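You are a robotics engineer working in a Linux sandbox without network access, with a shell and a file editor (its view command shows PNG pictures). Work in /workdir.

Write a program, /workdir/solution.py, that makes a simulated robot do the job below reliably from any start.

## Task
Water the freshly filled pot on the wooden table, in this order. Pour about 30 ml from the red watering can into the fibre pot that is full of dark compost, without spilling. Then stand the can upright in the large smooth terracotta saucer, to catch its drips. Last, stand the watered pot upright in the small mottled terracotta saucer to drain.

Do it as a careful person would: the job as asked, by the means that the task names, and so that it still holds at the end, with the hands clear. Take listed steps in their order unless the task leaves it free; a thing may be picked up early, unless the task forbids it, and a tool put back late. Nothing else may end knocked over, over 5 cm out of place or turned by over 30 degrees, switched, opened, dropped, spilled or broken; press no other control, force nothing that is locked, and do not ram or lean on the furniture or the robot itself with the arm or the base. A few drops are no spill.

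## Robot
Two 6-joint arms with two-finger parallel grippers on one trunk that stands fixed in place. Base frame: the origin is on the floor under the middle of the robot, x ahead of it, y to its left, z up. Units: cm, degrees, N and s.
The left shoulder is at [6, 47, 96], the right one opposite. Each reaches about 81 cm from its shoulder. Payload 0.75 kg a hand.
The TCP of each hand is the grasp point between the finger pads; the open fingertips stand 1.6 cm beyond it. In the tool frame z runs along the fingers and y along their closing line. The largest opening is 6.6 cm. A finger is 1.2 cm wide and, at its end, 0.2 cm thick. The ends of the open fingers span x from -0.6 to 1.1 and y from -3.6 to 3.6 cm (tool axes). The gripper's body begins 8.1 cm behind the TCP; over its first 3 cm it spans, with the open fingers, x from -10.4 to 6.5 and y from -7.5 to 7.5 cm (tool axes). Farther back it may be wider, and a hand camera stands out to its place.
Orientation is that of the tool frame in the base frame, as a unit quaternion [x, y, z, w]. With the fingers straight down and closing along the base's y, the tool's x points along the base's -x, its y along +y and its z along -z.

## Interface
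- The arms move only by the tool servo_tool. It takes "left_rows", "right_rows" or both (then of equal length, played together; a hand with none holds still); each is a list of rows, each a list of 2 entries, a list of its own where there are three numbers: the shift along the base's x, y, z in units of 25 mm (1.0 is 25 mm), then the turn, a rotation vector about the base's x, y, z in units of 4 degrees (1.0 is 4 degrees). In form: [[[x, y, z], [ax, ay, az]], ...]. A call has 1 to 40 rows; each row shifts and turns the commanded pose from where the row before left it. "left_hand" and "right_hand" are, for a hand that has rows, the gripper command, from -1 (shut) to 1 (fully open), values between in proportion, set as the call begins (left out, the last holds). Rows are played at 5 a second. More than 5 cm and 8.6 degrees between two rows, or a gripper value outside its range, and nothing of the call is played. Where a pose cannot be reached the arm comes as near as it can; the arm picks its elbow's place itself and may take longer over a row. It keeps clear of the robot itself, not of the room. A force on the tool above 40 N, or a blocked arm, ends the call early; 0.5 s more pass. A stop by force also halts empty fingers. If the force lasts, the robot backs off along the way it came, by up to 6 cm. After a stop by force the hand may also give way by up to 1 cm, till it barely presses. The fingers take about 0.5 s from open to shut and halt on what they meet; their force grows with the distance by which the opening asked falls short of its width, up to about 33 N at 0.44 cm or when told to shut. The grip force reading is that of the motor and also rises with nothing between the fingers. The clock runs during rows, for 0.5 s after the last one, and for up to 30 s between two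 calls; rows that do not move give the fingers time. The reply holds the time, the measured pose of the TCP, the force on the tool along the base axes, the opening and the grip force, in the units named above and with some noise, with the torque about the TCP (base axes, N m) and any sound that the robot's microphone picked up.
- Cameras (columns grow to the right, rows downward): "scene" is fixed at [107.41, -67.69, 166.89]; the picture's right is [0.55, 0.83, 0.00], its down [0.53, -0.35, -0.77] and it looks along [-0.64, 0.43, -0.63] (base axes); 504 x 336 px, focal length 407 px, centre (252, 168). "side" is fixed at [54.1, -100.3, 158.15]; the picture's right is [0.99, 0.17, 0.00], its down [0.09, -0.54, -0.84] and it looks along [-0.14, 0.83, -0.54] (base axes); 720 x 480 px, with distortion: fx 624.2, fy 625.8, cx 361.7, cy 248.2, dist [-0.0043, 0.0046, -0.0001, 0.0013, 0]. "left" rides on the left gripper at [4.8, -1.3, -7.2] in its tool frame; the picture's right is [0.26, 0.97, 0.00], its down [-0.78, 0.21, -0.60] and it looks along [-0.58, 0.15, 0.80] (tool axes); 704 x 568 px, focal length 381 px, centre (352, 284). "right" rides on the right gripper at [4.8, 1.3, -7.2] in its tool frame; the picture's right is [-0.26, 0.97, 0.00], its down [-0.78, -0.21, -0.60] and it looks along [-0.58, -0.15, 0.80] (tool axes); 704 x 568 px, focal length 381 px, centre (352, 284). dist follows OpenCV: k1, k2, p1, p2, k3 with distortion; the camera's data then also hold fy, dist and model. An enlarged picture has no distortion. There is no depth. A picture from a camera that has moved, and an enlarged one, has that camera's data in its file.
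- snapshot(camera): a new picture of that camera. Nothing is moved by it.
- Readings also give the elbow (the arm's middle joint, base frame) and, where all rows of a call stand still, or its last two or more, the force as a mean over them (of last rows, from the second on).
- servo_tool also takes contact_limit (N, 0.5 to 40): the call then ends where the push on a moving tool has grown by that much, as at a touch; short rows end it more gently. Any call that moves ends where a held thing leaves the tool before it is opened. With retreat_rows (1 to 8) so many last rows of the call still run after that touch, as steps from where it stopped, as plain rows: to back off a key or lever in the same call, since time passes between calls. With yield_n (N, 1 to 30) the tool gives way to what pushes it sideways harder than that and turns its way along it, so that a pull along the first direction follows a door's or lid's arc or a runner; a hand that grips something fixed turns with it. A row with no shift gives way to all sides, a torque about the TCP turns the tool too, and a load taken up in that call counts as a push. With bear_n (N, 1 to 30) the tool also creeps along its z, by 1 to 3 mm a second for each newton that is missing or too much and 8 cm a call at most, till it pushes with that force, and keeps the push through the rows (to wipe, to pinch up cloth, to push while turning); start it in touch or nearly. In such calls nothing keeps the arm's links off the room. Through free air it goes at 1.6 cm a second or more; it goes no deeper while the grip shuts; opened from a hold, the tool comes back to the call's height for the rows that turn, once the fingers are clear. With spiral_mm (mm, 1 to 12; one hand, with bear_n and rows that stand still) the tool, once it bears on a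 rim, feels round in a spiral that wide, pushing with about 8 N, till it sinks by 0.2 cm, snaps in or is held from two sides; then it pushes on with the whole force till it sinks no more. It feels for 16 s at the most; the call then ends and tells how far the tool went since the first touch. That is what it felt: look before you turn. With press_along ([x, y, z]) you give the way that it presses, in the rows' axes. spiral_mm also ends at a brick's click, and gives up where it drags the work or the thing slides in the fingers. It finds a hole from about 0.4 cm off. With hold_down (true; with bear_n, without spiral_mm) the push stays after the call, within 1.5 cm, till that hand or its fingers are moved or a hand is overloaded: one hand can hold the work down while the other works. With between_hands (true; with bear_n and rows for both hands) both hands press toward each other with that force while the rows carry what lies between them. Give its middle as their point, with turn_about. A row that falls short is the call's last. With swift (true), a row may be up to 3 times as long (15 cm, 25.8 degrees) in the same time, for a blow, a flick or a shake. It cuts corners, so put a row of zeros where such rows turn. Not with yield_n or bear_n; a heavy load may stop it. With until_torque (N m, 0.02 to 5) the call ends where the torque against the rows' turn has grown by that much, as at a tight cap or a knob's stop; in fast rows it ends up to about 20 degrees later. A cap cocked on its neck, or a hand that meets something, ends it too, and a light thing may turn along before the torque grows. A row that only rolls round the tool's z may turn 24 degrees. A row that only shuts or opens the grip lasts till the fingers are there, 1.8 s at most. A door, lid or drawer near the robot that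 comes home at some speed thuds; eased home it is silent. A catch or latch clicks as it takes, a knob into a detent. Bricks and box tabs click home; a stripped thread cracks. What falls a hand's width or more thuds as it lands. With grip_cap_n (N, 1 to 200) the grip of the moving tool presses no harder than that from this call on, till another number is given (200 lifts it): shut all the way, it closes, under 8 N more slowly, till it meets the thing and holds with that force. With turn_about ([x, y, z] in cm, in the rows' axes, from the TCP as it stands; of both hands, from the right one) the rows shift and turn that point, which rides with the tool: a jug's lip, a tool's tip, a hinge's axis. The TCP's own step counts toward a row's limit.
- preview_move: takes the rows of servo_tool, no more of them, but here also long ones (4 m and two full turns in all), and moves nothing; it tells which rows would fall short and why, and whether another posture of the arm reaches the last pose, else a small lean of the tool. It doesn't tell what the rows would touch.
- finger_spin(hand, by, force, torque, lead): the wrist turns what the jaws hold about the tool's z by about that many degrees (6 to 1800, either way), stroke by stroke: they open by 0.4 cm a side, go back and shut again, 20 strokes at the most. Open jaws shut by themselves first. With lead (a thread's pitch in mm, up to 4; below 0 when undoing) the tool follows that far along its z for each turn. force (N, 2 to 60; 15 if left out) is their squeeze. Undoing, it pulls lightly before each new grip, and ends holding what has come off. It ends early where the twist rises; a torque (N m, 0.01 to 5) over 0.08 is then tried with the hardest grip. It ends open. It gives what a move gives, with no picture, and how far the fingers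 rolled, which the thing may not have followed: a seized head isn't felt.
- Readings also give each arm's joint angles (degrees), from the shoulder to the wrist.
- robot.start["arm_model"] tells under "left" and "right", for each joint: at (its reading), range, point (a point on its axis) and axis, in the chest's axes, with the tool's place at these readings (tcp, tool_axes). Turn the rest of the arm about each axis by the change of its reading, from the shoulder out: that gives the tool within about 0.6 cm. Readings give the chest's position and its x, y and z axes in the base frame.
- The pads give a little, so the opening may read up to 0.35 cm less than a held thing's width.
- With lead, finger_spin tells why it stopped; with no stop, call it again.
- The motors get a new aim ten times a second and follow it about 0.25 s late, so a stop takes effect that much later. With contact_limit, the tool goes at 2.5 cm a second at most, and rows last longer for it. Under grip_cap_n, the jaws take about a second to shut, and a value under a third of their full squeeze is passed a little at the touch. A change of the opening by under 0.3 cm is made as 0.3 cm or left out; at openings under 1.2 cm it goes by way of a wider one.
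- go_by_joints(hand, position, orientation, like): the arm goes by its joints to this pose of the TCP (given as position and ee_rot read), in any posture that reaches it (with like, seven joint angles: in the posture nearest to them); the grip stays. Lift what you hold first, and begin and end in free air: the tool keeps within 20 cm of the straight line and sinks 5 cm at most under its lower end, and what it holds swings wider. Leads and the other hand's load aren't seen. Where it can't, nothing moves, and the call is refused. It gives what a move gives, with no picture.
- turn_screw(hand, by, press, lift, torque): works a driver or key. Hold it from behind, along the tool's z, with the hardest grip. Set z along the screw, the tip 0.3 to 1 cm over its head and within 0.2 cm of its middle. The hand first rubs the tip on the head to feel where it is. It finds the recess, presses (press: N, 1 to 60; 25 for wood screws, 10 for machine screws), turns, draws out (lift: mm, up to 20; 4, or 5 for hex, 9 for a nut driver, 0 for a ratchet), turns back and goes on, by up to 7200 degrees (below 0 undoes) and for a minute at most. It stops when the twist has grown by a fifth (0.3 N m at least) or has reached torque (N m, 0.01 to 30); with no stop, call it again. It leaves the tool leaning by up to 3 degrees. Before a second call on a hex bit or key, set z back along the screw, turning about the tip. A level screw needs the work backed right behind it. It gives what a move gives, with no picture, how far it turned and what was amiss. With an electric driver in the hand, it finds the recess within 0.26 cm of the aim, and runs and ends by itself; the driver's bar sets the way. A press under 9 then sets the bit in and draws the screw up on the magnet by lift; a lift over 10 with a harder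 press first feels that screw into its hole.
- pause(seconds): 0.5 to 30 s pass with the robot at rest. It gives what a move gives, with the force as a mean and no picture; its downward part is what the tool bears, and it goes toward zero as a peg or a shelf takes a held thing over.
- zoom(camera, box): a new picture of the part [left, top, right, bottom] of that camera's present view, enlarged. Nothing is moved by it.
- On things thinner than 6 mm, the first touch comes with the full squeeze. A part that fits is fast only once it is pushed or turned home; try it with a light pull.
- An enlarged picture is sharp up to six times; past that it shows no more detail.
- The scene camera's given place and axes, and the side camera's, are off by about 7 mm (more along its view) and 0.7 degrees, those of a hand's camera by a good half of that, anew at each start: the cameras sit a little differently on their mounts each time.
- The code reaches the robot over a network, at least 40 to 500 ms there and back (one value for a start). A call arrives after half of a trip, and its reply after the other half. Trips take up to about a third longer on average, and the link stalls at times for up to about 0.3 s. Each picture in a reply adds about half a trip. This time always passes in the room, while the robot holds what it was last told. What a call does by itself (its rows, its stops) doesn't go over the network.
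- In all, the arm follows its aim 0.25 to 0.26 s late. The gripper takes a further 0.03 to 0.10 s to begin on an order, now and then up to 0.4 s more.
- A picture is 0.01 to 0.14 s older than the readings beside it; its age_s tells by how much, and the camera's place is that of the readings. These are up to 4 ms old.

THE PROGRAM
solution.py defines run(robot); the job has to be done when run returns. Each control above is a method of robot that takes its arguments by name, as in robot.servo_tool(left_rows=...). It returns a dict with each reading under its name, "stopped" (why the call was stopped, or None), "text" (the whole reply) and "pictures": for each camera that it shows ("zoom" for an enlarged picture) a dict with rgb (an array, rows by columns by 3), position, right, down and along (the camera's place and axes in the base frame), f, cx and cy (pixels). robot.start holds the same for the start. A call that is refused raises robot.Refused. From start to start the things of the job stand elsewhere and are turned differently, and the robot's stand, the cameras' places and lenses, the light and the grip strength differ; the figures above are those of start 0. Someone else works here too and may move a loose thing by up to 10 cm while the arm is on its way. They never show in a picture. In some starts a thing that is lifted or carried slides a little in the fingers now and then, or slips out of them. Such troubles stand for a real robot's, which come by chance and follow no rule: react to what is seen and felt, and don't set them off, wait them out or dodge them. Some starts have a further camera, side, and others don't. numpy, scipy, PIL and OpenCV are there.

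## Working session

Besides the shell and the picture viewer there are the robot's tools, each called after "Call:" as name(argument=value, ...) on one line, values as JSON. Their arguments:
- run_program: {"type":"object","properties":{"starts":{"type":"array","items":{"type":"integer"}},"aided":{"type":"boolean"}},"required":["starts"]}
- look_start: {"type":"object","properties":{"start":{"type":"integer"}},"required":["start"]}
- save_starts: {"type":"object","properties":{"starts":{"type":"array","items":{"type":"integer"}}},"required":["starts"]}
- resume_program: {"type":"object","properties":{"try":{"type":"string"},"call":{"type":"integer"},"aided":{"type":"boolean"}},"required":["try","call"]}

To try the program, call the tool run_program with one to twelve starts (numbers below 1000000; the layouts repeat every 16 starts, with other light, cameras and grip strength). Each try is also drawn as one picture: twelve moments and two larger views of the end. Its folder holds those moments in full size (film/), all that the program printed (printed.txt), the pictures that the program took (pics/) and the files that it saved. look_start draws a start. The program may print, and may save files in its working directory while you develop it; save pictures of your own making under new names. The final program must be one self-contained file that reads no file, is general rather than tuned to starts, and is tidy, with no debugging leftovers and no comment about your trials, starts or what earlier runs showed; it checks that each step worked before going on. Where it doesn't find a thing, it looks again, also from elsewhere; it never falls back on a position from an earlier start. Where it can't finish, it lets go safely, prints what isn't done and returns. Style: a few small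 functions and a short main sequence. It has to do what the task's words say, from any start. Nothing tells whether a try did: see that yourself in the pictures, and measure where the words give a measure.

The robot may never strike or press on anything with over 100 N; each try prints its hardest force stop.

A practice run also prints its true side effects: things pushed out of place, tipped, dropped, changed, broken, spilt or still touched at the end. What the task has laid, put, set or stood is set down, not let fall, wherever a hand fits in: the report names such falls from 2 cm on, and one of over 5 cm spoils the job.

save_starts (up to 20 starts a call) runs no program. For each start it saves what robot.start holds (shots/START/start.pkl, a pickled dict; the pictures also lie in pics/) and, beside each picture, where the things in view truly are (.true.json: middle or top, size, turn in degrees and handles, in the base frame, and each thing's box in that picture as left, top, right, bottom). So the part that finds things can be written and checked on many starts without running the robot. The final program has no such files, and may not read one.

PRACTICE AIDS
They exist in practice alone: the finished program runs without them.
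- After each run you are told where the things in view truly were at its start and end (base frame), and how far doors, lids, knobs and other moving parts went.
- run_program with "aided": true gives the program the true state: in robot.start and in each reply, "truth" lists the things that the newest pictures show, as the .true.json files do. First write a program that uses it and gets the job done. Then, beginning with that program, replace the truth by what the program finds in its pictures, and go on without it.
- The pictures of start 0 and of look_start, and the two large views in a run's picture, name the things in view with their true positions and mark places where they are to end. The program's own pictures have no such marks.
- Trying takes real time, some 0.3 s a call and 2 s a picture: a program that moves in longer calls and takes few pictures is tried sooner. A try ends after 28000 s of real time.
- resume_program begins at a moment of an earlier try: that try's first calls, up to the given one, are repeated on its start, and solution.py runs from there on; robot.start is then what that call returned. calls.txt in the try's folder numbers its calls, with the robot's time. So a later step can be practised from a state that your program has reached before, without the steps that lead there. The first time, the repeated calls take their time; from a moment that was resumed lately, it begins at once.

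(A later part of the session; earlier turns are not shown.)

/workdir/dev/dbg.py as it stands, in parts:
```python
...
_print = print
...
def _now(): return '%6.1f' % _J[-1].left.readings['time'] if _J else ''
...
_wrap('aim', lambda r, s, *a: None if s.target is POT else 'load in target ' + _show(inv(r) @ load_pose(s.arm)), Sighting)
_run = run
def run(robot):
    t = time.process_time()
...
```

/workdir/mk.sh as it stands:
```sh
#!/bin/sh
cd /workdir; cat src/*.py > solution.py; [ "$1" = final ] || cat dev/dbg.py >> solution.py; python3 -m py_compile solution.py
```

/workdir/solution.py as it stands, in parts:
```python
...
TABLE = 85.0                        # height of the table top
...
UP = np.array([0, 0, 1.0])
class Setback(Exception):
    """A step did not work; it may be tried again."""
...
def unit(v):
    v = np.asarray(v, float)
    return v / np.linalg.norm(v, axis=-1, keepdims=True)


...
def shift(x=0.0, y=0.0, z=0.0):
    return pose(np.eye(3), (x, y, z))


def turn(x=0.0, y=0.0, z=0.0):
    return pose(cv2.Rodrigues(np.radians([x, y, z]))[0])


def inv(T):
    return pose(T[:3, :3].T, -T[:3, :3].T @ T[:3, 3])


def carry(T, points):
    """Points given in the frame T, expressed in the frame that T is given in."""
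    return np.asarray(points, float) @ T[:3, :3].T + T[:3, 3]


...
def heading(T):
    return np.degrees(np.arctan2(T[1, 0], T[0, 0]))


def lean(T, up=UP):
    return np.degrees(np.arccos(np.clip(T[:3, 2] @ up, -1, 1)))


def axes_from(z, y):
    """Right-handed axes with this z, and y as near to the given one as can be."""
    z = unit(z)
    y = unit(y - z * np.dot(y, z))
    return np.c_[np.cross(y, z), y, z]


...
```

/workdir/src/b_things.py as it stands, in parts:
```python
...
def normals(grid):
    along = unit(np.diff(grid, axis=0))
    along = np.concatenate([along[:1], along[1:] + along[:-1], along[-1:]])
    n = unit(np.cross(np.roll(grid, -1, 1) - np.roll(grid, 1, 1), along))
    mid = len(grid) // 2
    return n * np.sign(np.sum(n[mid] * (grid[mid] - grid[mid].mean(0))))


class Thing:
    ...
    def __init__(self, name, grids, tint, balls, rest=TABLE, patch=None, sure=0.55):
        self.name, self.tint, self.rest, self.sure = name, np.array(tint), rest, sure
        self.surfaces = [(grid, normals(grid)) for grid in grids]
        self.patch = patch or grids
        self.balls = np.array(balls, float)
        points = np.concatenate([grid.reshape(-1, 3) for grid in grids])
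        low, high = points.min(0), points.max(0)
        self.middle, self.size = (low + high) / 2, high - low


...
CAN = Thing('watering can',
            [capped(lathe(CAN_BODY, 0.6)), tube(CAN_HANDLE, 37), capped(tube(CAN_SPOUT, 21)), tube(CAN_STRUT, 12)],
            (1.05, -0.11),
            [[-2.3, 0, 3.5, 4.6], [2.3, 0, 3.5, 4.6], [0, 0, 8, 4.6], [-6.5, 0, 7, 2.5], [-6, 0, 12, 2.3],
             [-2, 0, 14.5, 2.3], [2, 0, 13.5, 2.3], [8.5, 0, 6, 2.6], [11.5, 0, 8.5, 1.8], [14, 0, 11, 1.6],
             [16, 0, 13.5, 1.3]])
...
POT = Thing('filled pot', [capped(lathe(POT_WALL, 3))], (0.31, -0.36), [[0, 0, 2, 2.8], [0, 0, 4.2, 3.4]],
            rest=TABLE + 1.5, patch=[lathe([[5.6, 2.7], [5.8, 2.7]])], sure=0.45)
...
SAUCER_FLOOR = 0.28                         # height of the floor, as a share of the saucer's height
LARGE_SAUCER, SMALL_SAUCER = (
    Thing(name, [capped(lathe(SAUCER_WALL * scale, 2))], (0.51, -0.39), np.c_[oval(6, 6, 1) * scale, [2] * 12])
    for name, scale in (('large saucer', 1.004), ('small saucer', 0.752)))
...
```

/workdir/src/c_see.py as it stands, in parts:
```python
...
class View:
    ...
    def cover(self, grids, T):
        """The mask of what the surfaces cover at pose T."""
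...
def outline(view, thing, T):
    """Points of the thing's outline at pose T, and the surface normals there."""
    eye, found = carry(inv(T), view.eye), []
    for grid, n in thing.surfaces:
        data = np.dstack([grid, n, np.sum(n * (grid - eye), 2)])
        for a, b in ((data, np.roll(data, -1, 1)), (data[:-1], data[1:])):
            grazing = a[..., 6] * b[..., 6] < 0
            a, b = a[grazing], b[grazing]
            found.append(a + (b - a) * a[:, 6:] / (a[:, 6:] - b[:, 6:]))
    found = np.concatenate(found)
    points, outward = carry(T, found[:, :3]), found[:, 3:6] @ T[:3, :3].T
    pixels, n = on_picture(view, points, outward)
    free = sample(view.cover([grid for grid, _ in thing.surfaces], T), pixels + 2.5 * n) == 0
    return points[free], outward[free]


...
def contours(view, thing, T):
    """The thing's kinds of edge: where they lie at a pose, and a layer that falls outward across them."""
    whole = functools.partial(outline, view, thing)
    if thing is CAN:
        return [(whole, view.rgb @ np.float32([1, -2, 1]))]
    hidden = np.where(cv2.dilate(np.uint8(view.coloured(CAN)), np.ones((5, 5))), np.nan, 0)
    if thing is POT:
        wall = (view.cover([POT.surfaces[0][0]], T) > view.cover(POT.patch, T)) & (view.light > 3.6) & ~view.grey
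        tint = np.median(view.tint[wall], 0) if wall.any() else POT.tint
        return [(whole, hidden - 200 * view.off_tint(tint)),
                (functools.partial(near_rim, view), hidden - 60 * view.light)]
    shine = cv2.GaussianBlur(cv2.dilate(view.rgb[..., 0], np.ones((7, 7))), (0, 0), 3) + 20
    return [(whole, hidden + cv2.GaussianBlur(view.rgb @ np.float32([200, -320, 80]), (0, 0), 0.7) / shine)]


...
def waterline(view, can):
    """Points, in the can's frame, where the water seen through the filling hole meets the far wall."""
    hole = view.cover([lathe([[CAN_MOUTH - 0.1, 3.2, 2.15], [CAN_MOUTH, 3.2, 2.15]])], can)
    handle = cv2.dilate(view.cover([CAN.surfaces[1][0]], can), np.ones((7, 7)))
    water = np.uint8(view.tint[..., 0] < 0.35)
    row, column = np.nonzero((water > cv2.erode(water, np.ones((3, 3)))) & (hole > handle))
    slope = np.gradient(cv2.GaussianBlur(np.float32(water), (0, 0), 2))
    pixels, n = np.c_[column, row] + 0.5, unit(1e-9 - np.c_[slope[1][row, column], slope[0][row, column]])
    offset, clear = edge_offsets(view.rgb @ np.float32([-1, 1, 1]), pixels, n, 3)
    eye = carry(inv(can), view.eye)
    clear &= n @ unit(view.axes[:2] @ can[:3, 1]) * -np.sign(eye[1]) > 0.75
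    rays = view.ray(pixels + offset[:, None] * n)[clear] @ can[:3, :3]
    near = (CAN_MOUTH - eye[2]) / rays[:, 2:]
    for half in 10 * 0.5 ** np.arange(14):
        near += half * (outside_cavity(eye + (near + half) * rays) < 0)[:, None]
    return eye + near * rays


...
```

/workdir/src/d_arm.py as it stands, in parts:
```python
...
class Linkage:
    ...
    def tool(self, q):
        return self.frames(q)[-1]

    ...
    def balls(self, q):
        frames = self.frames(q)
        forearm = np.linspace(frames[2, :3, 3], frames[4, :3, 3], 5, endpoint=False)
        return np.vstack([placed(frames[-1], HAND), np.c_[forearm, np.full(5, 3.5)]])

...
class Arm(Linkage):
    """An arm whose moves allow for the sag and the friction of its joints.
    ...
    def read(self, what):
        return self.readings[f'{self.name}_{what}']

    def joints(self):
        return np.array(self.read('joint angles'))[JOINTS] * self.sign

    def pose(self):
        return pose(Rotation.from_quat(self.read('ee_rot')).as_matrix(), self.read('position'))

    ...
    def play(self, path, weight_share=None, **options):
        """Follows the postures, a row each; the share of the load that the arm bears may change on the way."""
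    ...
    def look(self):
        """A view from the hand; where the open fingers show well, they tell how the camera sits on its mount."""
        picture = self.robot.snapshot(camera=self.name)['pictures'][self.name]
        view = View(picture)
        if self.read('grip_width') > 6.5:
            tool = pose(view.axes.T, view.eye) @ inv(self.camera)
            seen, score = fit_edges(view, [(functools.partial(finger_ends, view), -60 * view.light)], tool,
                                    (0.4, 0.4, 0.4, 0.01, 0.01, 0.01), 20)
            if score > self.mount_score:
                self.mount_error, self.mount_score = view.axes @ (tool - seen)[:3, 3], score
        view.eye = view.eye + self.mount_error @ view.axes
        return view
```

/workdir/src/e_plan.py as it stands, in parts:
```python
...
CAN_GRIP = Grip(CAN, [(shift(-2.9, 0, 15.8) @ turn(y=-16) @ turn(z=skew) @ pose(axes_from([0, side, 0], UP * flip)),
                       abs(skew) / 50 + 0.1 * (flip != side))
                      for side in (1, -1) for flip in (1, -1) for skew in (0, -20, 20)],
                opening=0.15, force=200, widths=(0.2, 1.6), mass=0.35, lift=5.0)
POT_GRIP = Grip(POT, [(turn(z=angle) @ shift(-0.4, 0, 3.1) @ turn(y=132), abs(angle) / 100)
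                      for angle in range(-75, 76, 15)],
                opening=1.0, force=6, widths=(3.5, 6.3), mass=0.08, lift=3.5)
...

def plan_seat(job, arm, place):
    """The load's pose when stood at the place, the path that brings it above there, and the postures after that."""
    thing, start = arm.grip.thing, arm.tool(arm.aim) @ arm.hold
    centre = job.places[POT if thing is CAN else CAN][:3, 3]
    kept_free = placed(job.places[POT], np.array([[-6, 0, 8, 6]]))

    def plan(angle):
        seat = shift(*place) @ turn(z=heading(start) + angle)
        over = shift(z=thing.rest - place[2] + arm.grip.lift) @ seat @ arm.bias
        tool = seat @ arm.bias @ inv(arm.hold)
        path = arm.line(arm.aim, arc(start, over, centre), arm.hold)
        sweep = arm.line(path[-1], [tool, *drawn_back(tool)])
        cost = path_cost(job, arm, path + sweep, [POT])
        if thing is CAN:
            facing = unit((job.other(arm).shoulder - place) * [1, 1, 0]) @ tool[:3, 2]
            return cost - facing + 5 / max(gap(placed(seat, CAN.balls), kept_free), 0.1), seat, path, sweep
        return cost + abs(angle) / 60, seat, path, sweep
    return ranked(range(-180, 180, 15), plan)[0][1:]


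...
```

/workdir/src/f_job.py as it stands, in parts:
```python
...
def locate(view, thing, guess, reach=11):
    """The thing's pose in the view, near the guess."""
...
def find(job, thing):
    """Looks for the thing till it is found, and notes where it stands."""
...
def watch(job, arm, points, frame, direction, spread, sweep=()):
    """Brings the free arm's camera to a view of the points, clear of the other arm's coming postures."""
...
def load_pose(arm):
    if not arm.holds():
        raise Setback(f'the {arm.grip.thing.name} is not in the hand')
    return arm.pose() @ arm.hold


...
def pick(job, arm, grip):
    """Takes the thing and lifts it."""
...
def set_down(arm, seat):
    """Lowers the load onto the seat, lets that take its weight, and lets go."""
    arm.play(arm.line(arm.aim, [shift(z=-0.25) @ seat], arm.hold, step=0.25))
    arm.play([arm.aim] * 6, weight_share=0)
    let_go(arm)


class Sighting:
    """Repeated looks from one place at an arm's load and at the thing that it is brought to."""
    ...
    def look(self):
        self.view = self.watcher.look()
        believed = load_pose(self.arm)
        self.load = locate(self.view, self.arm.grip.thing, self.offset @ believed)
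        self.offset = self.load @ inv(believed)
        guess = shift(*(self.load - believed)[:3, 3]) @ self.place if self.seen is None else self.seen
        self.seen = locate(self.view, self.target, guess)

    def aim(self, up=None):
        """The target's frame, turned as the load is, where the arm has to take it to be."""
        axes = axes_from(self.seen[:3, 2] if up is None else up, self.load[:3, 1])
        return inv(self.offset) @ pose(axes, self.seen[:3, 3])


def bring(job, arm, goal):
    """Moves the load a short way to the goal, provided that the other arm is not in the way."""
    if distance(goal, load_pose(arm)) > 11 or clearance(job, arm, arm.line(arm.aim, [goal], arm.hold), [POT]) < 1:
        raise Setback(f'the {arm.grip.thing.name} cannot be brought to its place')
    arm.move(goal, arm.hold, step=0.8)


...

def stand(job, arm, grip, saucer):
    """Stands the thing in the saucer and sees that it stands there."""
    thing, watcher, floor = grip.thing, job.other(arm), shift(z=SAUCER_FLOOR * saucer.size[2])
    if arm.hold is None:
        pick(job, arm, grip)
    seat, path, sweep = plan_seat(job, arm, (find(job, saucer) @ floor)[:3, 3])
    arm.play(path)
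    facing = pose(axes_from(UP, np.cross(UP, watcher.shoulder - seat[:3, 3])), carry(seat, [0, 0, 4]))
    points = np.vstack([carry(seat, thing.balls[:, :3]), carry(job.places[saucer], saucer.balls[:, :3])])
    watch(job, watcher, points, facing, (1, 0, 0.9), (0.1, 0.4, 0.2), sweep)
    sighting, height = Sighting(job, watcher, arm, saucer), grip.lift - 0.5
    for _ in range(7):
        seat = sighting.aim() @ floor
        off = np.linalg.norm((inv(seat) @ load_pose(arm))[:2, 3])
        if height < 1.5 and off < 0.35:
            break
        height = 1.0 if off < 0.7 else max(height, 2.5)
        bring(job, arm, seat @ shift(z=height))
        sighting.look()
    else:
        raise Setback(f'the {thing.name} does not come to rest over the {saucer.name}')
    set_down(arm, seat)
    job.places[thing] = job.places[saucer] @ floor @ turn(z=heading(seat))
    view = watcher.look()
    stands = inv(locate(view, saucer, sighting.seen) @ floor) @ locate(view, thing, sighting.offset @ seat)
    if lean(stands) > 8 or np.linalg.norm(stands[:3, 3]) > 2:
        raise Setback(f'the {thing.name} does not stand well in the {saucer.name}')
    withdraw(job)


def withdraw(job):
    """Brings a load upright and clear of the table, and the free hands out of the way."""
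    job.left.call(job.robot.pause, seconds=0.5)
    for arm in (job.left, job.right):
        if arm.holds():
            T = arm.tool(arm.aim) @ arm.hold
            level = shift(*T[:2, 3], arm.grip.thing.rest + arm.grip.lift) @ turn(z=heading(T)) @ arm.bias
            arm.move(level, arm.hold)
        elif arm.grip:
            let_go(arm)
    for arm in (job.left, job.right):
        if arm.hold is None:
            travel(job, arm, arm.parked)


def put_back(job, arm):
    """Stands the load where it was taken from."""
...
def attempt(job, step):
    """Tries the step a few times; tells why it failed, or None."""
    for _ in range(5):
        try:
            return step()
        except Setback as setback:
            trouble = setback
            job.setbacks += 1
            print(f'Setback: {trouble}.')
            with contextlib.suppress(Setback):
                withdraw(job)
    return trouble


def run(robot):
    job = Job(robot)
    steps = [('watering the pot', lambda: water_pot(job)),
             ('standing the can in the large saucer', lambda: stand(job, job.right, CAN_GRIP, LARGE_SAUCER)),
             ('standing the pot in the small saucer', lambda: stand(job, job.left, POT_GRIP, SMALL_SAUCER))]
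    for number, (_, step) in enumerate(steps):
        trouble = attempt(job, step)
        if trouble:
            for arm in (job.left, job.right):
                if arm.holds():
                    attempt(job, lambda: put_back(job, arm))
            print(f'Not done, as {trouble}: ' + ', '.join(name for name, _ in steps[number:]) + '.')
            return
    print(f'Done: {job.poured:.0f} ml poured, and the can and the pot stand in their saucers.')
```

View /workdir/my/a.png

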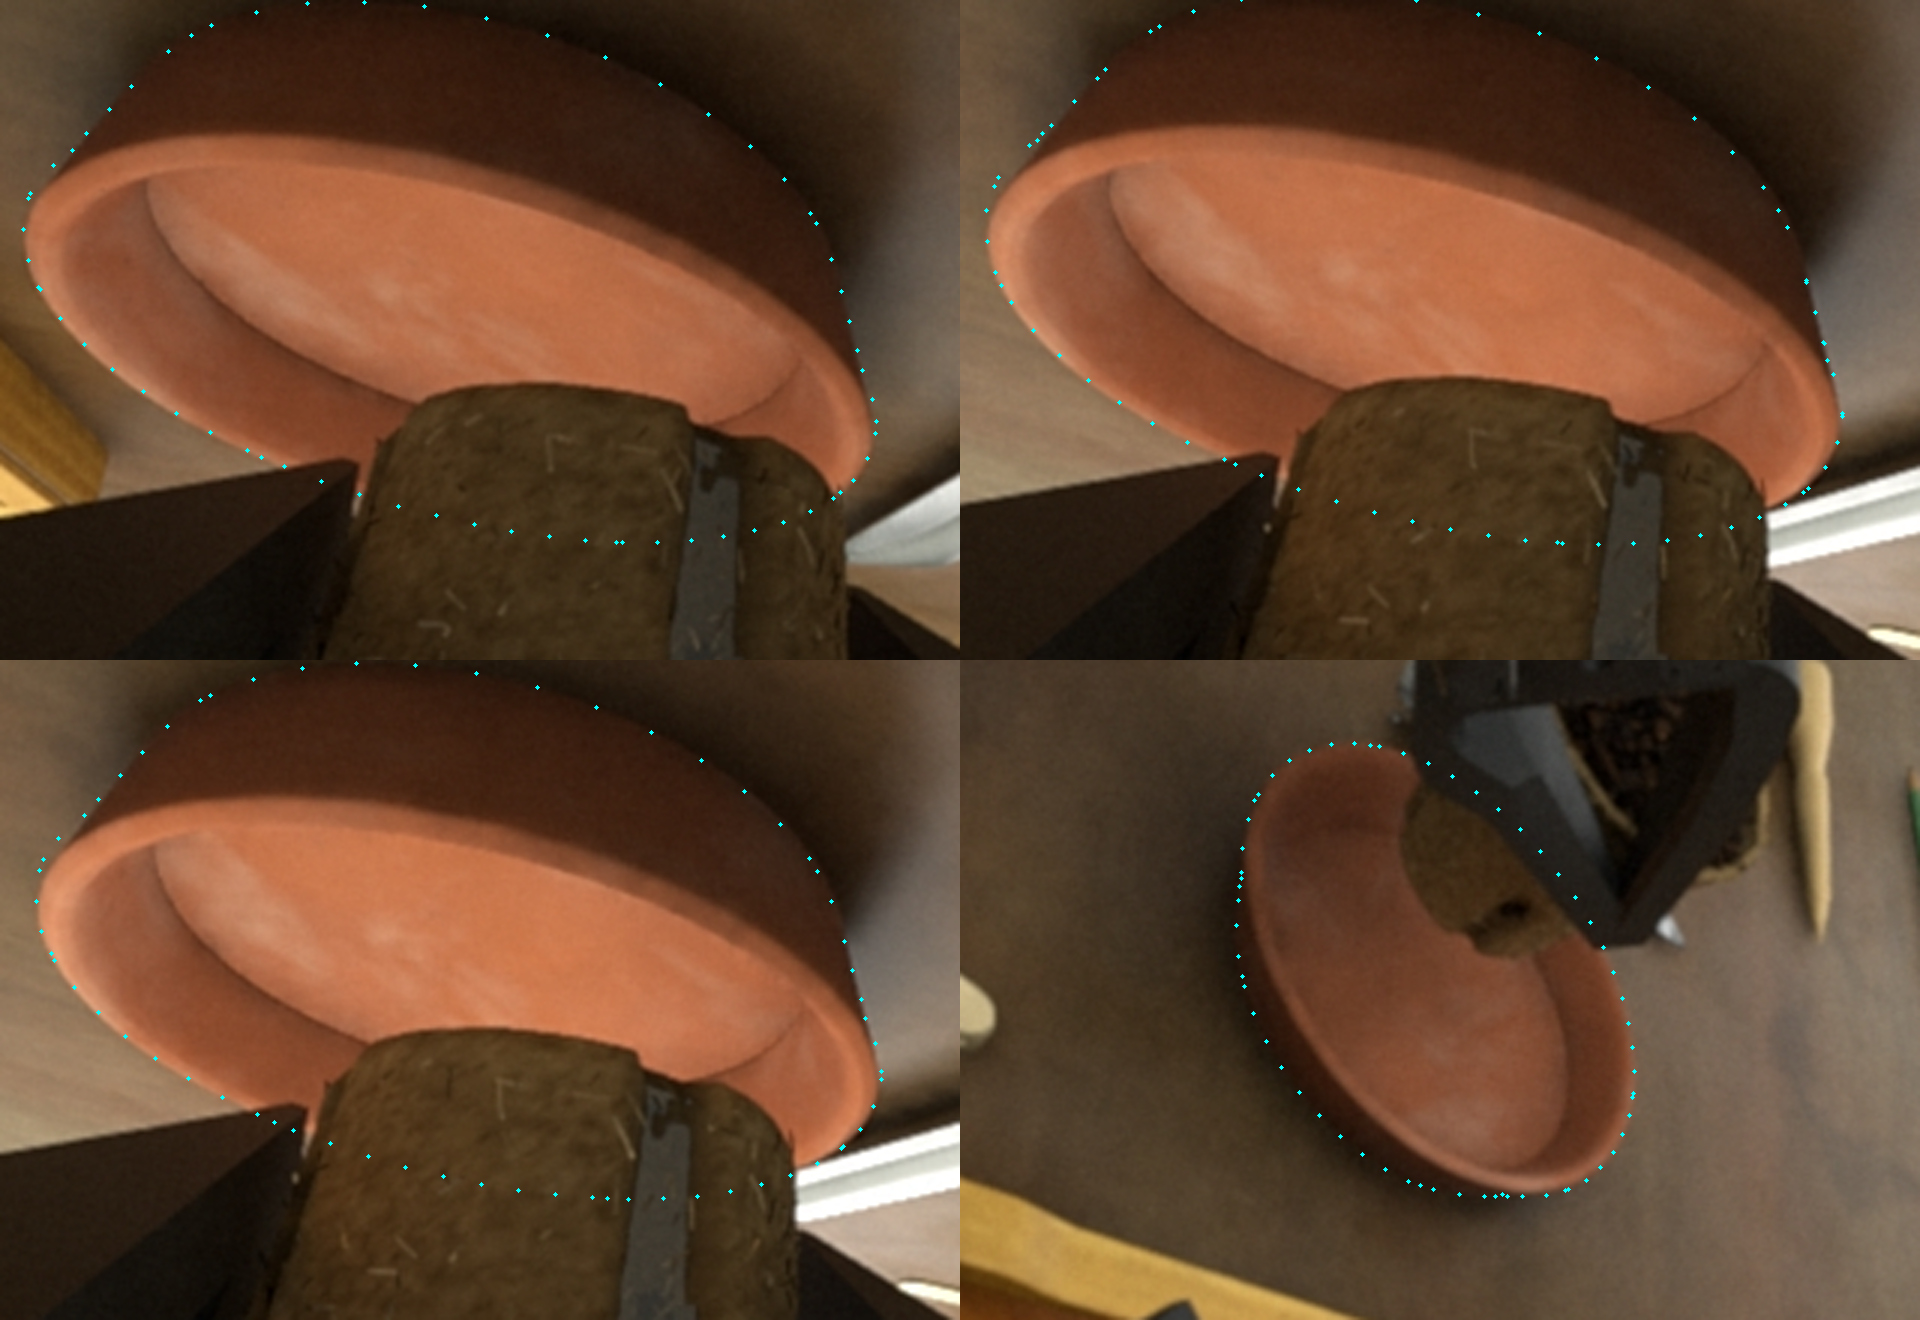

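```bash
cd /workdir && python3 - <<'EOF'
import re
def sub(f,a,b):
    s=open(f).read(); assert s.count(a)==1,(f,a,s.count(a)); open(f,'w').write(s.replace(a,b))
sub('src/d_arm.py',"""        view.eye = view.eye + self.mount_error @ view.axes
""","""        view.eye = view.eye + self.mount_error @ view.axes
        if self.hold is not None:
            view.grey |= view.cover(self.grip.thing.grids, self.pose() @ self.hold) > 0
""")
sub('src/b_things.py',"""        self.surfaces = [(grid, normals(grid)) for grid in grids]
        self.patch = patch or grids
""","""        self.grids, self.normals, self.patch = grids, [normals(grid) for grid in grids], patch or grids
""")
sub('src/c_see.py',"for grid, n in thing.surfaces:","for grid, n in zip(thing.grids, thing.normals):")
sub('src/c_see.py',"view.cover([grid for grid, _ in thing.surfaces], T)","view.cover(thing.grids, T)")
sub('src/c_see.py',"view.cover([POT.surfaces[0][0]], T)","view.cover(POT.grids, T)")
sub('src/c_see.py',"view.cover([CAN.surfaces[1][0]], can)","view.cover(CAN.grids[1:2], can)")
sub('src/e_plan.py',"""def plan_seat(job, arm, place):
    \"\"\"The load's pose when stood at the place, the path that brings it above there, and the postures after that.\"\"\"
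""","""def hovering(arm, seat, short):
    \"\"\"The load's pose at its carrying height, so many cm short of the seat.\"\"\"
    back = -short * unit((seat @ inv(arm.hold))[:3, 2] * [1, 1, 0])
    return shift(*back[:2], arm.grip.thing.rest + arm.grip.lift - TABLE - 0.7) @ seat


def plan_seat(job, arm, place, short):
    \"\"\"The load's pose when stood at the place, the path that brings it near there, and the postures after that.\"\"\"
""")
sub('src/e_plan.py',"""        over = shift(z=thing.rest - place[2] + arm.grip.lift) @ seat @ arm.bias
""","""        over = hovering(arm, seat @ arm.bias, short)
""")
s=open('src/f_job.py').read()
a=s.index('def stand(job'); b=s.index('def withdraw(job')
s=s[:a]+'''def floor(saucer):
    return shift(z=SAUCER_FLOOR * saucer.size[2])


def carry_to(job, arm, grip, saucer, short):
    """Carries the thing to the saucer; gives its pose when stood there, and the arm's postures yet to come."""
    if arm.hold is None:
        pick(job, arm, grip)
    seat, path, sweep = plan_seat(job, arm, (find(job, saucer) @ floor(saucer))[:3, 3], short)
    arm.play(path)
    return seat, sweep


def stand(job, sighting):
    """Sets the load down in the sighted saucer and sees that it stands there."""
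    thing, saucer = sighting.arm.grip.thing, sighting.target
    seat = sighting.aim() @ floor(saucer)
    set_down(sighting.arm, seat)
    job.places[thing] = job.places[saucer] @ floor(saucer) @ turn(z=heading(seat))
    view = sighting.watcher.look()
    stands = inv(locate(view, saucer, sighting.seen) @ floor(saucer)) @ locate(view, thing, sighting.offset @ seat)
    if lean(stands) > 8 or np.linalg.norm(stands[:3, 3]) > 2:
        raise Setback(f'the {thing.name} does not stand well in the {saucer.name}')
    withdraw(job)


def stand_can(job):
    """The can fits its saucer closely, so the other hand watches it all the way down."""
    arm, watcher, saucer = job.right, job.left, LARGE_SAUCER
    seat, sweep = carry_to(job, arm, CAN_GRIP, saucer, 0)
    facing = pose(axes_from(UP, np.cross(UP, watcher.shoulder - seat[:3, 3])), carry(seat, [0, 0, 4]))
    points = np.vstack([carry(seat, CAN.balls[:, :3]), carry(job.places[saucer], saucer.balls[:, :3])])
    watch(job, watcher, points, facing, (1, 0, 0.9), (0.1, 0.4, 0.2), sweep)
    sighting, height = Sighting(job, watcher, arm, saucer), 3.5
    for _ in range(7):
        seat = sighting.aim() @ floor(saucer)
        off = np.linalg.norm((inv(seat) @ load_pose(arm))[:2, 3])
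        if height == 1 and off < 0.35:
            return stand(job, sighting)
        height = 1 if off < 0.7 else 3.5
        bring(job, arm, seat @ shift(z=height))
        sighting.look()
    raise Setback(f'the {CAN.name} does not come to rest over the {saucer.name}')


def stand_pot(job):
    """The fingers hide the pot from the other hand, so its own hand sights the saucer past it."""
    arm, saucer = job.left, SMALL_SAUCER
    carry_to(job, arm, POT_GRIP, saucer, 8)
    sighting = Sighting(job, arm, arm, saucer)
    bring(job, arm, hovering(arm, sighting.aim() @ floor(saucer), 6))
    sighting.look()
    bring(job, arm, sighting.aim() @ floor(saucer) @ shift(z=2.5))
    stand(job, sighting)


'''+s[b:]
s=s.replace("""        self.load = locate(self.view, self.arm.grip.thing, self.offset @ believed)
""","""        self.load = believed if self.watcher is self.arm else locate(self.view, self.arm.grip.thing, self.offset @ believed)
""")
s=s.replace("""    steps = [('watering the pot', lambda: water_pot(job)),
             ('standing the can in the large saucer', lambda: stand(job, job.right, CAN_GRIP, LARGE_SAUCER)),
             ('standing the pot in the small saucer', lambda: stand(job, job.left, POT_GRIP, SMALL_SAUCER))]
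""","""    steps = [('watering the pot', water_pot),
             ('standing the can in the large saucer', stand_can),
             ('standing the pot in the small saucer', stand_pot)]
""").replace("            return step()\n","            return step(job)\n").replace("attempt(job, lambda: put_back(job, arm))","attempt(job, functools.partial(put_back, arm=arm))")
open('src/f_job.py','w').write(s)
sub('dev/dbg.py',"_run = run\n","""_play = Arm.play
def _plog(self, path, *a, **k):
    try: _play(self, path, *a, **k)
    finally:
        with open('arm.txt', 'a') as f: _print(_now(), self.name[0], len(path), 'q', self.aim.round(1), 'e', self.aim - self.joints(), 'way', self.way.astype(int), 'trim', self.trim, 'xyz', (self.pose() - self.tool(self.aim))[:3, 3], 'fk', (self.pose() - self.tool(self.joints()))[:3, 3], 'w', self.read('grip_width'), 'F', self.read('force'), k, file=f)
Arm.play = _plog
ONLY = open('/workdir/dev/only.txt').read().strip() if False else '@ONLY@'
if ONLY == 'pot':
    def water_pot(job): find(job, CAN); find(job, POT)
    def stand_can(job): pass
_run = run
""")
sub('dev/dbg.py',"ONLY = open('/workdir/dev/only.txt').read().strip() if False else '@ONLY@'","ONLY = '@ONLY@'")
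open('mk.sh','w').write('''#!/bin/sh
cd /workdir; cat src/*.py > solution.py; [ "$1" = final ] || sed "s/@ONLY@/$1/" dev/dbg.py >> solution.py; python3 -m py_compile solution.py
''')
EOF
grep -n surfaces src/*.py dev/*.py | head; ./mk.sh pot; cat dev/fake.py
```

```text
src/b_things.py:39:    patch: the surfaces that show its colour; tint: that colour as log red/green and
src/c_see.py:35:        """The mask of what the surfaces cover at pose T."""
exec(open('dev/off.py').read())
import traceback
class Robot:
    class Refused(Exception): pass
    servo_tool='servo'; go_by_joints='joints'; pause='pause'
W={}; LOG=[]; rng=np.random.default_rng(0)
def call(self,control,**a):
    T=self.tool(self.aim); r=self.readings; n=self.name
    r[n+'_position']=T[:3,3]; r[n+'_ee_rot']=Rotation.from_matrix(T[:3,:3]).as_quat(); r[n+'_joint angles']=np.insert(self.aim*self.sign,2,0)
    if n+'_hand' in a: r[n+'_grip_width']=3.3*(a[n+'_hand']+1) if a[n+'_hand']>-1 else np.mean(self.grip.widths)
    if self.hold is not None: W[self.grip.thing]=T@self.hold
    W['calls']+=1; W['jumps']+=control=='joints'
Arm.call=call; Arm.look=lambda self: None
def locate(view,thing,guess,reach=7): return W[thing]
def find(job,thing):
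    T=W[thing]; job.places[thing]=shift(*T[:2,3]+W['err'],thing.rest)@turn(z=heading(T) if thing is CAN else 0); return job.places[thing]
def water_volume(*a): return W['V']
def vertical(*a): return UP
_burst=burst
def burst(*a): _burst(*a); W['V']-=5*(a[-1]+.35)
def wrap(name,fmt):
    f=globals()[name]
    def g(*a,**k):
        t=time.time(); r=f(*a,**k)
        if DEPTH[0]==0 and VERB: print('   ',name,'%.1fs'%(time.time()-t),fmt(a,r))
        return r
    globals()[name]=g
DEPTH=[0]; VERB=len(sys.argv)>2
_pg=plan_grasp
def plan_grasp(*a):
    DEPTH[0]+=1
    try: return _pg(*a)
    finally: DEPTH[0]-=1
wrap('plan_grasp',lambda a,r:f"tool az {np.degrees(np.arctan2(r[0][1,2],r[0][0,2])):.0f} flip {r[0][0,0]>0} q {r[1].round()}")
wrap('plan_pour',lambda a,r:f"cost {r[0]:.2f} az {heading(r[1]):.0f} q {r[2][-1].round()} n {len(r[2])}")
wrap('plan_seat',lambda a,r:f"az {heading(r[0]):.0f} q {r[1][-1].round()} n {len(r[1])}")
def vf(a,r):
    if not r: return 'none'
    job,arm,pts,frame=a[:4]; e=carry(inv(frame),(arm.tool(r[0])@arm.camera)[:3,3])
    return f"{len(r)} q {r[0].round()} eye {e.round()} d {np.linalg.norm(e):.0f} gap {gap(arm.balls(r[0]),a[6]):.1f}"
wrap('plan_view',vf)
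if __name__=='__main__':
  for i in eval(sys.argv[1]):
    r=Robot(); r.start=pickle.load(open(f'shots/{i%16}/start.pkl','rb'))
    W.clear(); W.update(start_truth(i)); W.update(calls=0,jumps=0,V=rng.uniform(150,400),err=rng.normal(0,1,2))
    if i>=16:
        th=[CAN,POT,LARGE_SAUCER,SMALL_SAUCER][rng.integers(4)]; a=rng.uniform(0,6.28); d=rng.uniform(4,10); W[th]=shift(d*np.cos(a),d*np.sin(a))@W[th]; print(th.name,d*np.cos(a),d*np.sin(a))
    t=time.time(); print(i,end=' ' if not VERB else '\n')
    try: run(r)
    except Exception: traceback.print_exc()
    print('      calls',W['calls'],'jumps',W['jumps'],'%.0fs'%(time.time()-t))
```

```bash
cd /workdir && nproc && (for r in "range(0,4)" "range(4,8)" "range(8,12)" "range(12,16)"; do OMP_NUM_THREADS=1 python3 dev/fake.py "$r" v > "/tmp/fake_$r.txt" 2>&1 & done; wait); cat /tmp/fake_range*.txt | grep -v "plan_view\|plan_pour" | cut -c1-150
```

```text
2
0
    plan_grasp 1.8s tool az -90 flip False q [ 56.  34.  86. -95.  81.  47.]
    plan_seat 0.2s az 100 q [  32.   -6.  139. -149.   47.   84.] n 14
    plan_grasp 0.1s tool az 0 flip False q [-53.  20.  85.  49.  52. -77.]
    plan_seat 0.3s az 15 q [-39.  16. 108.  63.  43. -98.] n 11
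Done: 30 ml poured, and the can and the pot stand in their saucers.
      calls 68 jumps 25 12s
1
    plan_grasp 2.5s tool az 90 flip True q [  63.   14.  121.   56.  -61. -141.]
    plan_seat 0.3s az -20 q [ 24.  -6. 139. -56. -60. -69.] n 17
    plan_grasp 0.2s tool az 0 flip False q [-65.  11.  99.  52.  58. -90.]
    plan_seat 0.3s az 15 q [ -46.    7.  122.   66.   45. -108.] n 11
Done: 30 ml poured, and the can and the pot stand in their saucers.
      calls 69 jumps 26 20s
2
    plan_grasp 3.5s tool az -90 flip False q [ 21.   9. 129.  22. -50. -88.]
    plan_seat 0.3s az 170 q [ 10.  14. 112. -78. -74. -22.] n 16
    plan_grasp 0.1s tool az -15 flip False q [-60.  25.  79.  45.  48. -67.]
    plan_seat 0.3s az 15 q [-44.  19. 103.  62.  36. -90.] n 11
Done: 30 ml poured, and the can and the pot stand in their saucers.
      calls 72 jumps 28 15s
3
    plan_grasp 2.6s tool az 90 flip True q [  54.   17.  117.   63.  -65. -146.]
    plan_seat 0.4s az -15 q [  6.   7. 123. -76. -74. -58.] n 18
    plan_grasp 0.1s tool az 0 flip False q [-58.  29.  71.  47.  59. -75.]
    plan_seat 0.3s az 15 q [-41.  23.  97.  59.  46. -94.] n 11
Done: 30 ml poured, and the can and the pot stand in their saucers.
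      calls 75 jumps 33 13s
12
    plan_grasp 3.1s tool az 90 flip True q [  60.   14.  121.   68.  -70. -147.]
    plan_seat 0.3s az -20 q [ 21.   1. 130. -60. -61. -66.] n 14
    plan_grasp 0.1s tool az 0 flip False q [-62.  23.  81.  49.  60. -82.]
    plan_seat 0.3s az 15 q [ -48.   15.  110.   62.   49. -104.] n 12
Done: 30 ml poured, and the can and the pot stand in their saucers.
      calls 71 jumps 28 18s
13
    plan_grasp 2.9s tool az 90 flip True q [  54.   17.  116.   63.  -65. -146.]
    plan_seat 0.6s az -15 q [ 11.  11. 117. -73. -70. -57.] n 18
    plan_grasp 0.1s tool az 0 flip False q [-57.  29.  72.  47.  59. -75.]
    plan_seat 0.3s az 15 q [-43.  23.  97.  59.  48. -96.] n 11
Done: 30 ml poured, and the can and the pot stand in their saucers.
      calls 74 jumps 31 19s
14
    plan_grasp 2.7s tool az 90 flip True q [  45.   12.  125.   54.  -61. -140.]
    plan_seat 0.3s az -35 q [  3.  -1. 134. -63. -63. -65.] n 18
    plan_grasp 0.1s tool az -30 flip False q [-48.  24.  80.  25.  32. -34.]
    plan_seat 0.3s az 30 q [-40.  23.  96.  58.  34. -82.] n 12
Done: 30 ml poured, and the can and the pot stand in their saucers.
      calls 74 jumps 30 11s
15
    plan_grasp 2.6s tool az -90 flip True q [ 11.   7. 132. -16. -51. 117.]
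    plan_seat 0.3s az 150 q [  0.  -3. 136. -69. -68. 149.] n 12
    plan_grasp 0.1s tool az 0 flip False q [-63.  24.  80.  49.  61. -82.]
    plan_seat 0.2s az 15 q [ -46.   17.  106.   61.   48. -101.] n 11
Done: 30 ml poured, and the can and the pot stand in their saucers.
      calls 72 jumps 30 13s
4
    plan_grasp 3.0s tool az 90 flip True q [  60.   14.  121.   68.  -70. -147.]
    plan_seat 0.4s az -15 q [ 19.   3. 128. -66. -65. -62.] n 16
    plan_grasp 0.2s tool az 0 flip False q [-62.  23.  81.  49.  60. -82.]
    plan_seat 0.4s az 15 q [-40.  21. 101.  60.  45. -95.] n 11
Done: 30 ml poured, and the can and the pot stand in their saucers.
      calls 75 jumps 32 18s
5
    plan_grasp 3.0s tool az 90 flip True q [  54.   12.  125.   50.  -59. -138.]
    plan_seat 0.3s az 0 q [ 23.  12. 115. -76. -72. -56.] n 12
    plan_grasp 0.1s tool az 0 flip False q [-62.  23.  81.  49.  60. -82.]
    plan_seat 0.3s az 15 q [ -48.   17.  106.   61.   50. -102.] n 11
Done: 30 ml poured, and the can and the pot stand in their saucers.
      calls 73 jumps 30 21s
6
    plan_grasp 2.6s tool az 90 flip True q [  45.   12.  125.   54.  -61. -140.]
    plan_seat 0.3s az -30 q [ -4.   2. 130. -72. -71. -61.] n 20
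    plan_grasp 0.1s tool az -30 flip False q [-48.  24.  80.  25.  32. -34.]
    plan_seat 0.3s az 30 q [-39.  28.  89.  54.  35. -77.] n 11
Done: 30 ml poured, and the can and the pot stand in their saucers.
      calls 74 jumps 30 10s
7
    plan_grasp 2.3s tool az 90 flip True q [  64.   19.  113.   72.  -71. -151.]
    plan_seat 0.3s az -15 q [ 22.   2. 129. -63. -63. -64.] n 18
    plan_grasp 0.1s tool az 0 flip False q [-60.  16.  93.  51.  55. -84.]
    plan_seat 0.1s az 15 q [-34.  17. 106.  63.  39. -94.] n 11
Done: 30 ml poured, and the can and the pot stand in their saucers.
      calls 72 jumps 30 14s
8
    plan_grasp 3.0s tool az 90 flip False q [ 71.  17. 116.  77. -76.  29.]
    plan_seat 0.3s az 5 q [ 31.  13. 113. -74. -69. 124.] n 16
    plan_grasp 0.1s tool az 0 flip False q [-65.  11.  99.  52.  58. -89.]
    plan_seat 0.4s az 15 q [ -44.   10.  117.   65.   44. -105.] n 10
Done: 30 ml poured, and the can and the pot stand in their saucers.
      calls 71 jumps 28 22s
9
    plan_grasp 1.7s tool az -90 flip False q [ -7.  36.  84. -87. -84. -13.]
    plan_seat 0.5s az 140 q [-12.  -4. 137. -70. -70. -31.] n 14
    plan_grasp 0.1s tool az -15 flip False q [-61.  21.  84.  46.  47. -70.]
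    plan_seat 0.4s az 15 q [-48.  15. 110.  64.  38. -96.] n 12
Done: 30 ml poured, and the can and the pot stand in their saucers.
      calls 73 jumps 30 13s
10
    plan_grasp 2.8s tool az 90 flip True q [  51.   17.  116.   61.  -63. -145.]
    plan_seat 0.3s az -15 q [ 12.  10. 118. -72. -69. -58.] n 17
    plan_grasp 0.1s tool az -15 flip False q [-51.  22.  83.  42.  41. -60.]
    plan_seat 0.3s az 30 q [-42.  24.  95.  58.  47. -94.] n 10
Done: 30 ml poured, and the can and the pot stand in their saucers.
      calls 75 jumps 31 14s
11
    plan_grasp 2.7s tool az -90 flip False q [ 68.  16. 119. -96.  84.  61.]
    plan_seat 0.2s az 120 q [  46.  -12.  145. -157.   46.   90.] n 9
    plan_grasp 0.1s tool az 0 flip False q [-66.  12.  99.  52.  59. -90.]
    plan_seat 0.1s az 15 q [ -46.    9.  119.   65.   46. -107.] n 10
Done: 30 ml poured, and the can and the pot stand in their saucers.
      calls 65 jumps 23 13s
```

Call:
run_program(starts=[0,3,6,10])

```text
start 0: the program ran to its end; ended at 60 s after 45 calls; force stops 0; side effects: none; picture: runs/021_start0/film.png
truly, at the start (base frame, cm): small watering can middle [66.8, -15.3, 93.3], turned -114.0 degrees; filled fibre pot middle [58.7, 10.4, 89.5], turned 136.0 degrees; plant saucer middle [46.1, -28.2, 86.4], turned -178.0 degrees; plant saucer middle [58.6, 27.7, 86.0], turned -180.0 degrees; plant mister middle [50.0, -83.0, 96.2], turned 30.0 degrees; wooden plant label middle [47.9, 24.6, 85.7], turned 165.0 degrees; wooden plant label middle [48.0, 24.6, 85.5], turned 165.0 degrees; wooden plant label middle [47.9, 24.6, 85.3], turned 165.0 degrees; wooden plant label middle [47.9, 24.6, 85.1], turned 166.0 degrees; bamboo tray middle [61.6, 10.4, 86.1], turned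 92.0 degrees; wooden pot tamper middle [47.0, 40.0, 88.3], turned 90.0 degrees
truly, at the end (base frame, cm): small watering can middle [66.8, -15.3, 93.3], turned -114.0 degrees; filled fibre pot middle [58.7, 27.5, 88.5], turned 151.0 degrees; plant saucer middle [46.1, -28.2, 86.4], turned -178.0 degrees; plant saucer middle [58.6, 27.7, 86.0], turned -180.0 degrees; wooden pot tamper middle [47.0, 40.0, 88.3], turned 90.0 degrees; empty fibre pot middle [47.5, 50.0, 87.9], turned 150.0 degrees; wooden plant label middle [47.9, 24.6, 85.7], turned 165.0 degrees; wooden plant label middle [48.0, 24.6, 85.5], turned 165.0 degrees; wooden plant label middle [47.9, 24.6, 85.3], turned 165.0 degrees; wooden plant label middle [47.9, 24.6, 85.1], turned 166.0 degrees; kitchen roll middle [51.0, 66.0, 96.5], turned 90.0 degrees; lid middle [61.5, 57.5, 90.6], turned 90.0 degrees; steel seed scoop middle [65.5, 38.5, 85.4], turned -5.0 degrees
  59.9 Done: 0 ml poured, and the can and the pot stand in their saucers.

start 3: the program ran to its end; ended at 61 s after 57 calls; force stops 0; side effects: none; picture: runs/021_start3/film.png
truly, at the start (base frame, cm): small watering can middle [62.0, -25.3, 93.3], turned 90.0 degrees; filled fibre pot middle [58.7, 5.4, 89.5], turned 136.0 degrees; plant saucer middle [46.9, -25.2, 86.4], turned 77.0 degrees; plant saucer middle [61.5, 24.6, 86.0], turned 8.0 degrees; plant mister trigger middle [47.3, -89.5, 103.0], turned to -0.0 degrees (shut 0.0, open 20.0); wooden plant label middle [47.9, 19.6, 85.7], turned 165.0 degrees; wooden plant label middle [48.0, 19.6, 85.5], turned 165.0 degrees; wooden plant label middle [47.9, 19.6, 85.3], turned 165.0 degrees; wooden plant label middle [47.9, 19.6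, 85.1], turned 166.0 degrees; plant mister middle [50.0, -88.0, 96.2], turned 30.0 degrees; wooden pot tamper middle [47.0, 35.0, 88.3], turned 90.0 degrees; bamboo tray middle [61.6, 5.4, 86.1], turned 92.0 degrees
truly, at the end (base frame, cm): small watering can middle [62.0, -25.3, 93.3], turned 90.0 degrees; filled fibre pot middle [61.6, 24.6, 88.5], turned 151.0 degrees; plant saucer middle [46.9, -25.2, 86.4], turned 77.0 degrees; plant saucer middle [61.5, 24.6, 86.0], turned 8.0 degrees; wooden pot tamper middle [47.0, 35.0, 88.3], turned 90.0 degrees; empty fibre pot middle [47.5, 45.0, 87.9], turned 150.0 degrees; kitchen roll middle [51.0, 61.0, 96.5], turned 90.0 degrees; wooden plant label middle [47.9, 19.6, 85.7], turned 165.0 degrees; lid middle [61.5, 52.5, 90.6], turned 90.0 degrees; jar of coriander seed middle [61.5, 52.5, 87.9], turned 90.0 degrees; steel seed scoop middle [65.5, 33.5, 85.4], turned -5.0 degrees
truly, parts that move: plant mister trigger turns from 0 (shut) to 20 (open) degrees: -0 at the start, -0 to -0 on the way, -0 at the end
  60.6 Done: 0 ml poured, and the can and the pot stand in their saucers.

start 6: the program ran to its end; ended at 102 s after 88 calls; force stops 0; side effects: none; picture: runs/021_start6/film.png
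truly, at the start (base frame, cm): small watering can middle [62.0, -30.3, 93.3], turned 90.0 degrees; filled fibre pot middle [58.7, 0.5, 89.5], turned 136.0 degrees; plant saucer middle [46.5, -32.6, 86.4], turned 176.0 degrees; plant saucer middle [64.1, 18.8, 86.0], turned -156.0 degrees; wooden plant label middle [47.9, 14.6, 85.7], turned 165.0 degrees; wooden plant label middle [48.0, 14.6, 85.5], turned 165.0 degrees; wooden plant label middle [47.9, 14.6, 85.3], turned 165.0 degrees; wooden plant label middle [47.9, 14.6, 85.1], turned 166.0 degrees; plant mister trigger middle [47.4, -94.5, 103.0], turned to -0.0 degrees (shut 0.0, open 20.0); wooden pot tamper middle [47.0, 30.0, 88.3], turned 90.0 degrees; plant mister middle [50.0, -93.0, 96.2], turned 30.0 degrees; bamboo tray middle [61.6, 0.5, 86.1], turned 92.0 degrees
truly, at the end (base frame, cm): small watering can middle [62.0, -30.3, 93.3], turned 90.0 degrees; filled fibre pot middle [58.8, 0.4, 89.5], turned 131.0 degrees; plant saucer middle [46.5, -32.6, 86.4], turned 176.0 degrees; plant saucer middle [64.1, 18.8, 86.0], turned -156.0 degrees; empty fibre pot middle [47.5, 40.0, 87.9], turned 150.0 degrees; kitchen roll middle [51.0, 56.0, 96.5], turned 90.0 degrees; wooden pot tamper middle [47.0, 30.0, 88.3], turned 90.0 degrees; lid middle [61.5, 47.5, 90.6], turned 90.0 degrees; wooden plant label middle [47.9, 14.6, 85.7], turned 165.0 degrees; jar of coriander seed middle [61.5, 47.5, 87.9], turned 90.0 degrees
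truly, parts that move: plant mister trigger turns from 0 (shut) to 20 (open) degrees: -0 at the start, -0 to -0 on the way, -0 at the end
  43.1 Setback: the small saucer does not show where it should.
  49.9 Setback: the small saucer does not show where it should.
  57.8 Setback: the small saucer does not show where it should.
  64.5 Setback: the small saucer does not show where it should.
  73.5 Setback: the small saucer does not show where it should.
 101.5 Not done, as the small saucer does not show where it should: standing the pot in the small saucer.

start 10: the program ran to its end; ended at 75 s after 51 calls; force stops 0; side effects: none; picture: runs/021_start10/film.png
truly, at the start (base frame, cm): small watering can middle [62.0, -25.3, 93.3], turned 90.0 degrees; filled fibre pot middle [58.7, 5.4, 89.5], turned 136.0 degrees; plant saucer middle [46.8, -20.6, 86.4], turned 161.0 degrees; plant saucer middle [59.7, 24.0, 86.0], turned -83.0 degrees; wooden plant label middle [47.9, 19.6, 85.7], turned 165.0 degrees; wooden plant label middle [48.0, 19.6, 85.5], turned 165.0 degrees; wooden plant label middle [47.9, 19.6, 85.3], turned 165.0 degrees; wooden plant label middle [47.9, 19.6, 85.1], turned 166.0 degrees; plant mister middle [50.0, -88.0, 96.2], turned 30.0 degrees; wooden pot tamper middle [47.0, 35.0, 88.3], turned 90.0 degrees; bamboo tray middle [61.6, 5.4, 86.1], turned 92.0 degrees
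truly, at the end (base frame, cm): small watering can middle [62.0, -25.3, 93.3], turned 90.0 degrees; filled fibre pot middle [59.4, 24.9, 88.5], turned 163.0 degrees; plant saucer middle [46.8, -20.6, 86.4], turned 161.0 degrees; plant saucer middle [59.7, 24.0, 86.0], turned -83.0 degrees; wooden pot tamper middle [47.0, 35.0, 88.3], turned 90.0 degrees; empty fibre pot middle [47.5, 45.0, 87.9], turned 150.0 degrees; kitchen roll middle [51.0, 61.0, 96.5], turned 90.0 degrees; wooden plant label middle [47.9, 19.6, 85.7], turned 165.0 degrees; wooden plant label middle [48.0, 19.6, 85.5], turned 165.0 degrees; wooden plant label middle [47.9, 19.6, 85.3], turned 165.0 degrees; wooden plant label middle [47.9, 19.6, 85.1], turned 166.0 degrees; lid middle [61.5, 52.5, 90.6], turned 90.0 degrees; jar of coriander seed middle [61.5, 52.5, 87.9], turned 90.0 degrees
  75.0 Done: 0 ml poured, and the can and the pot stand in their saucers.
```

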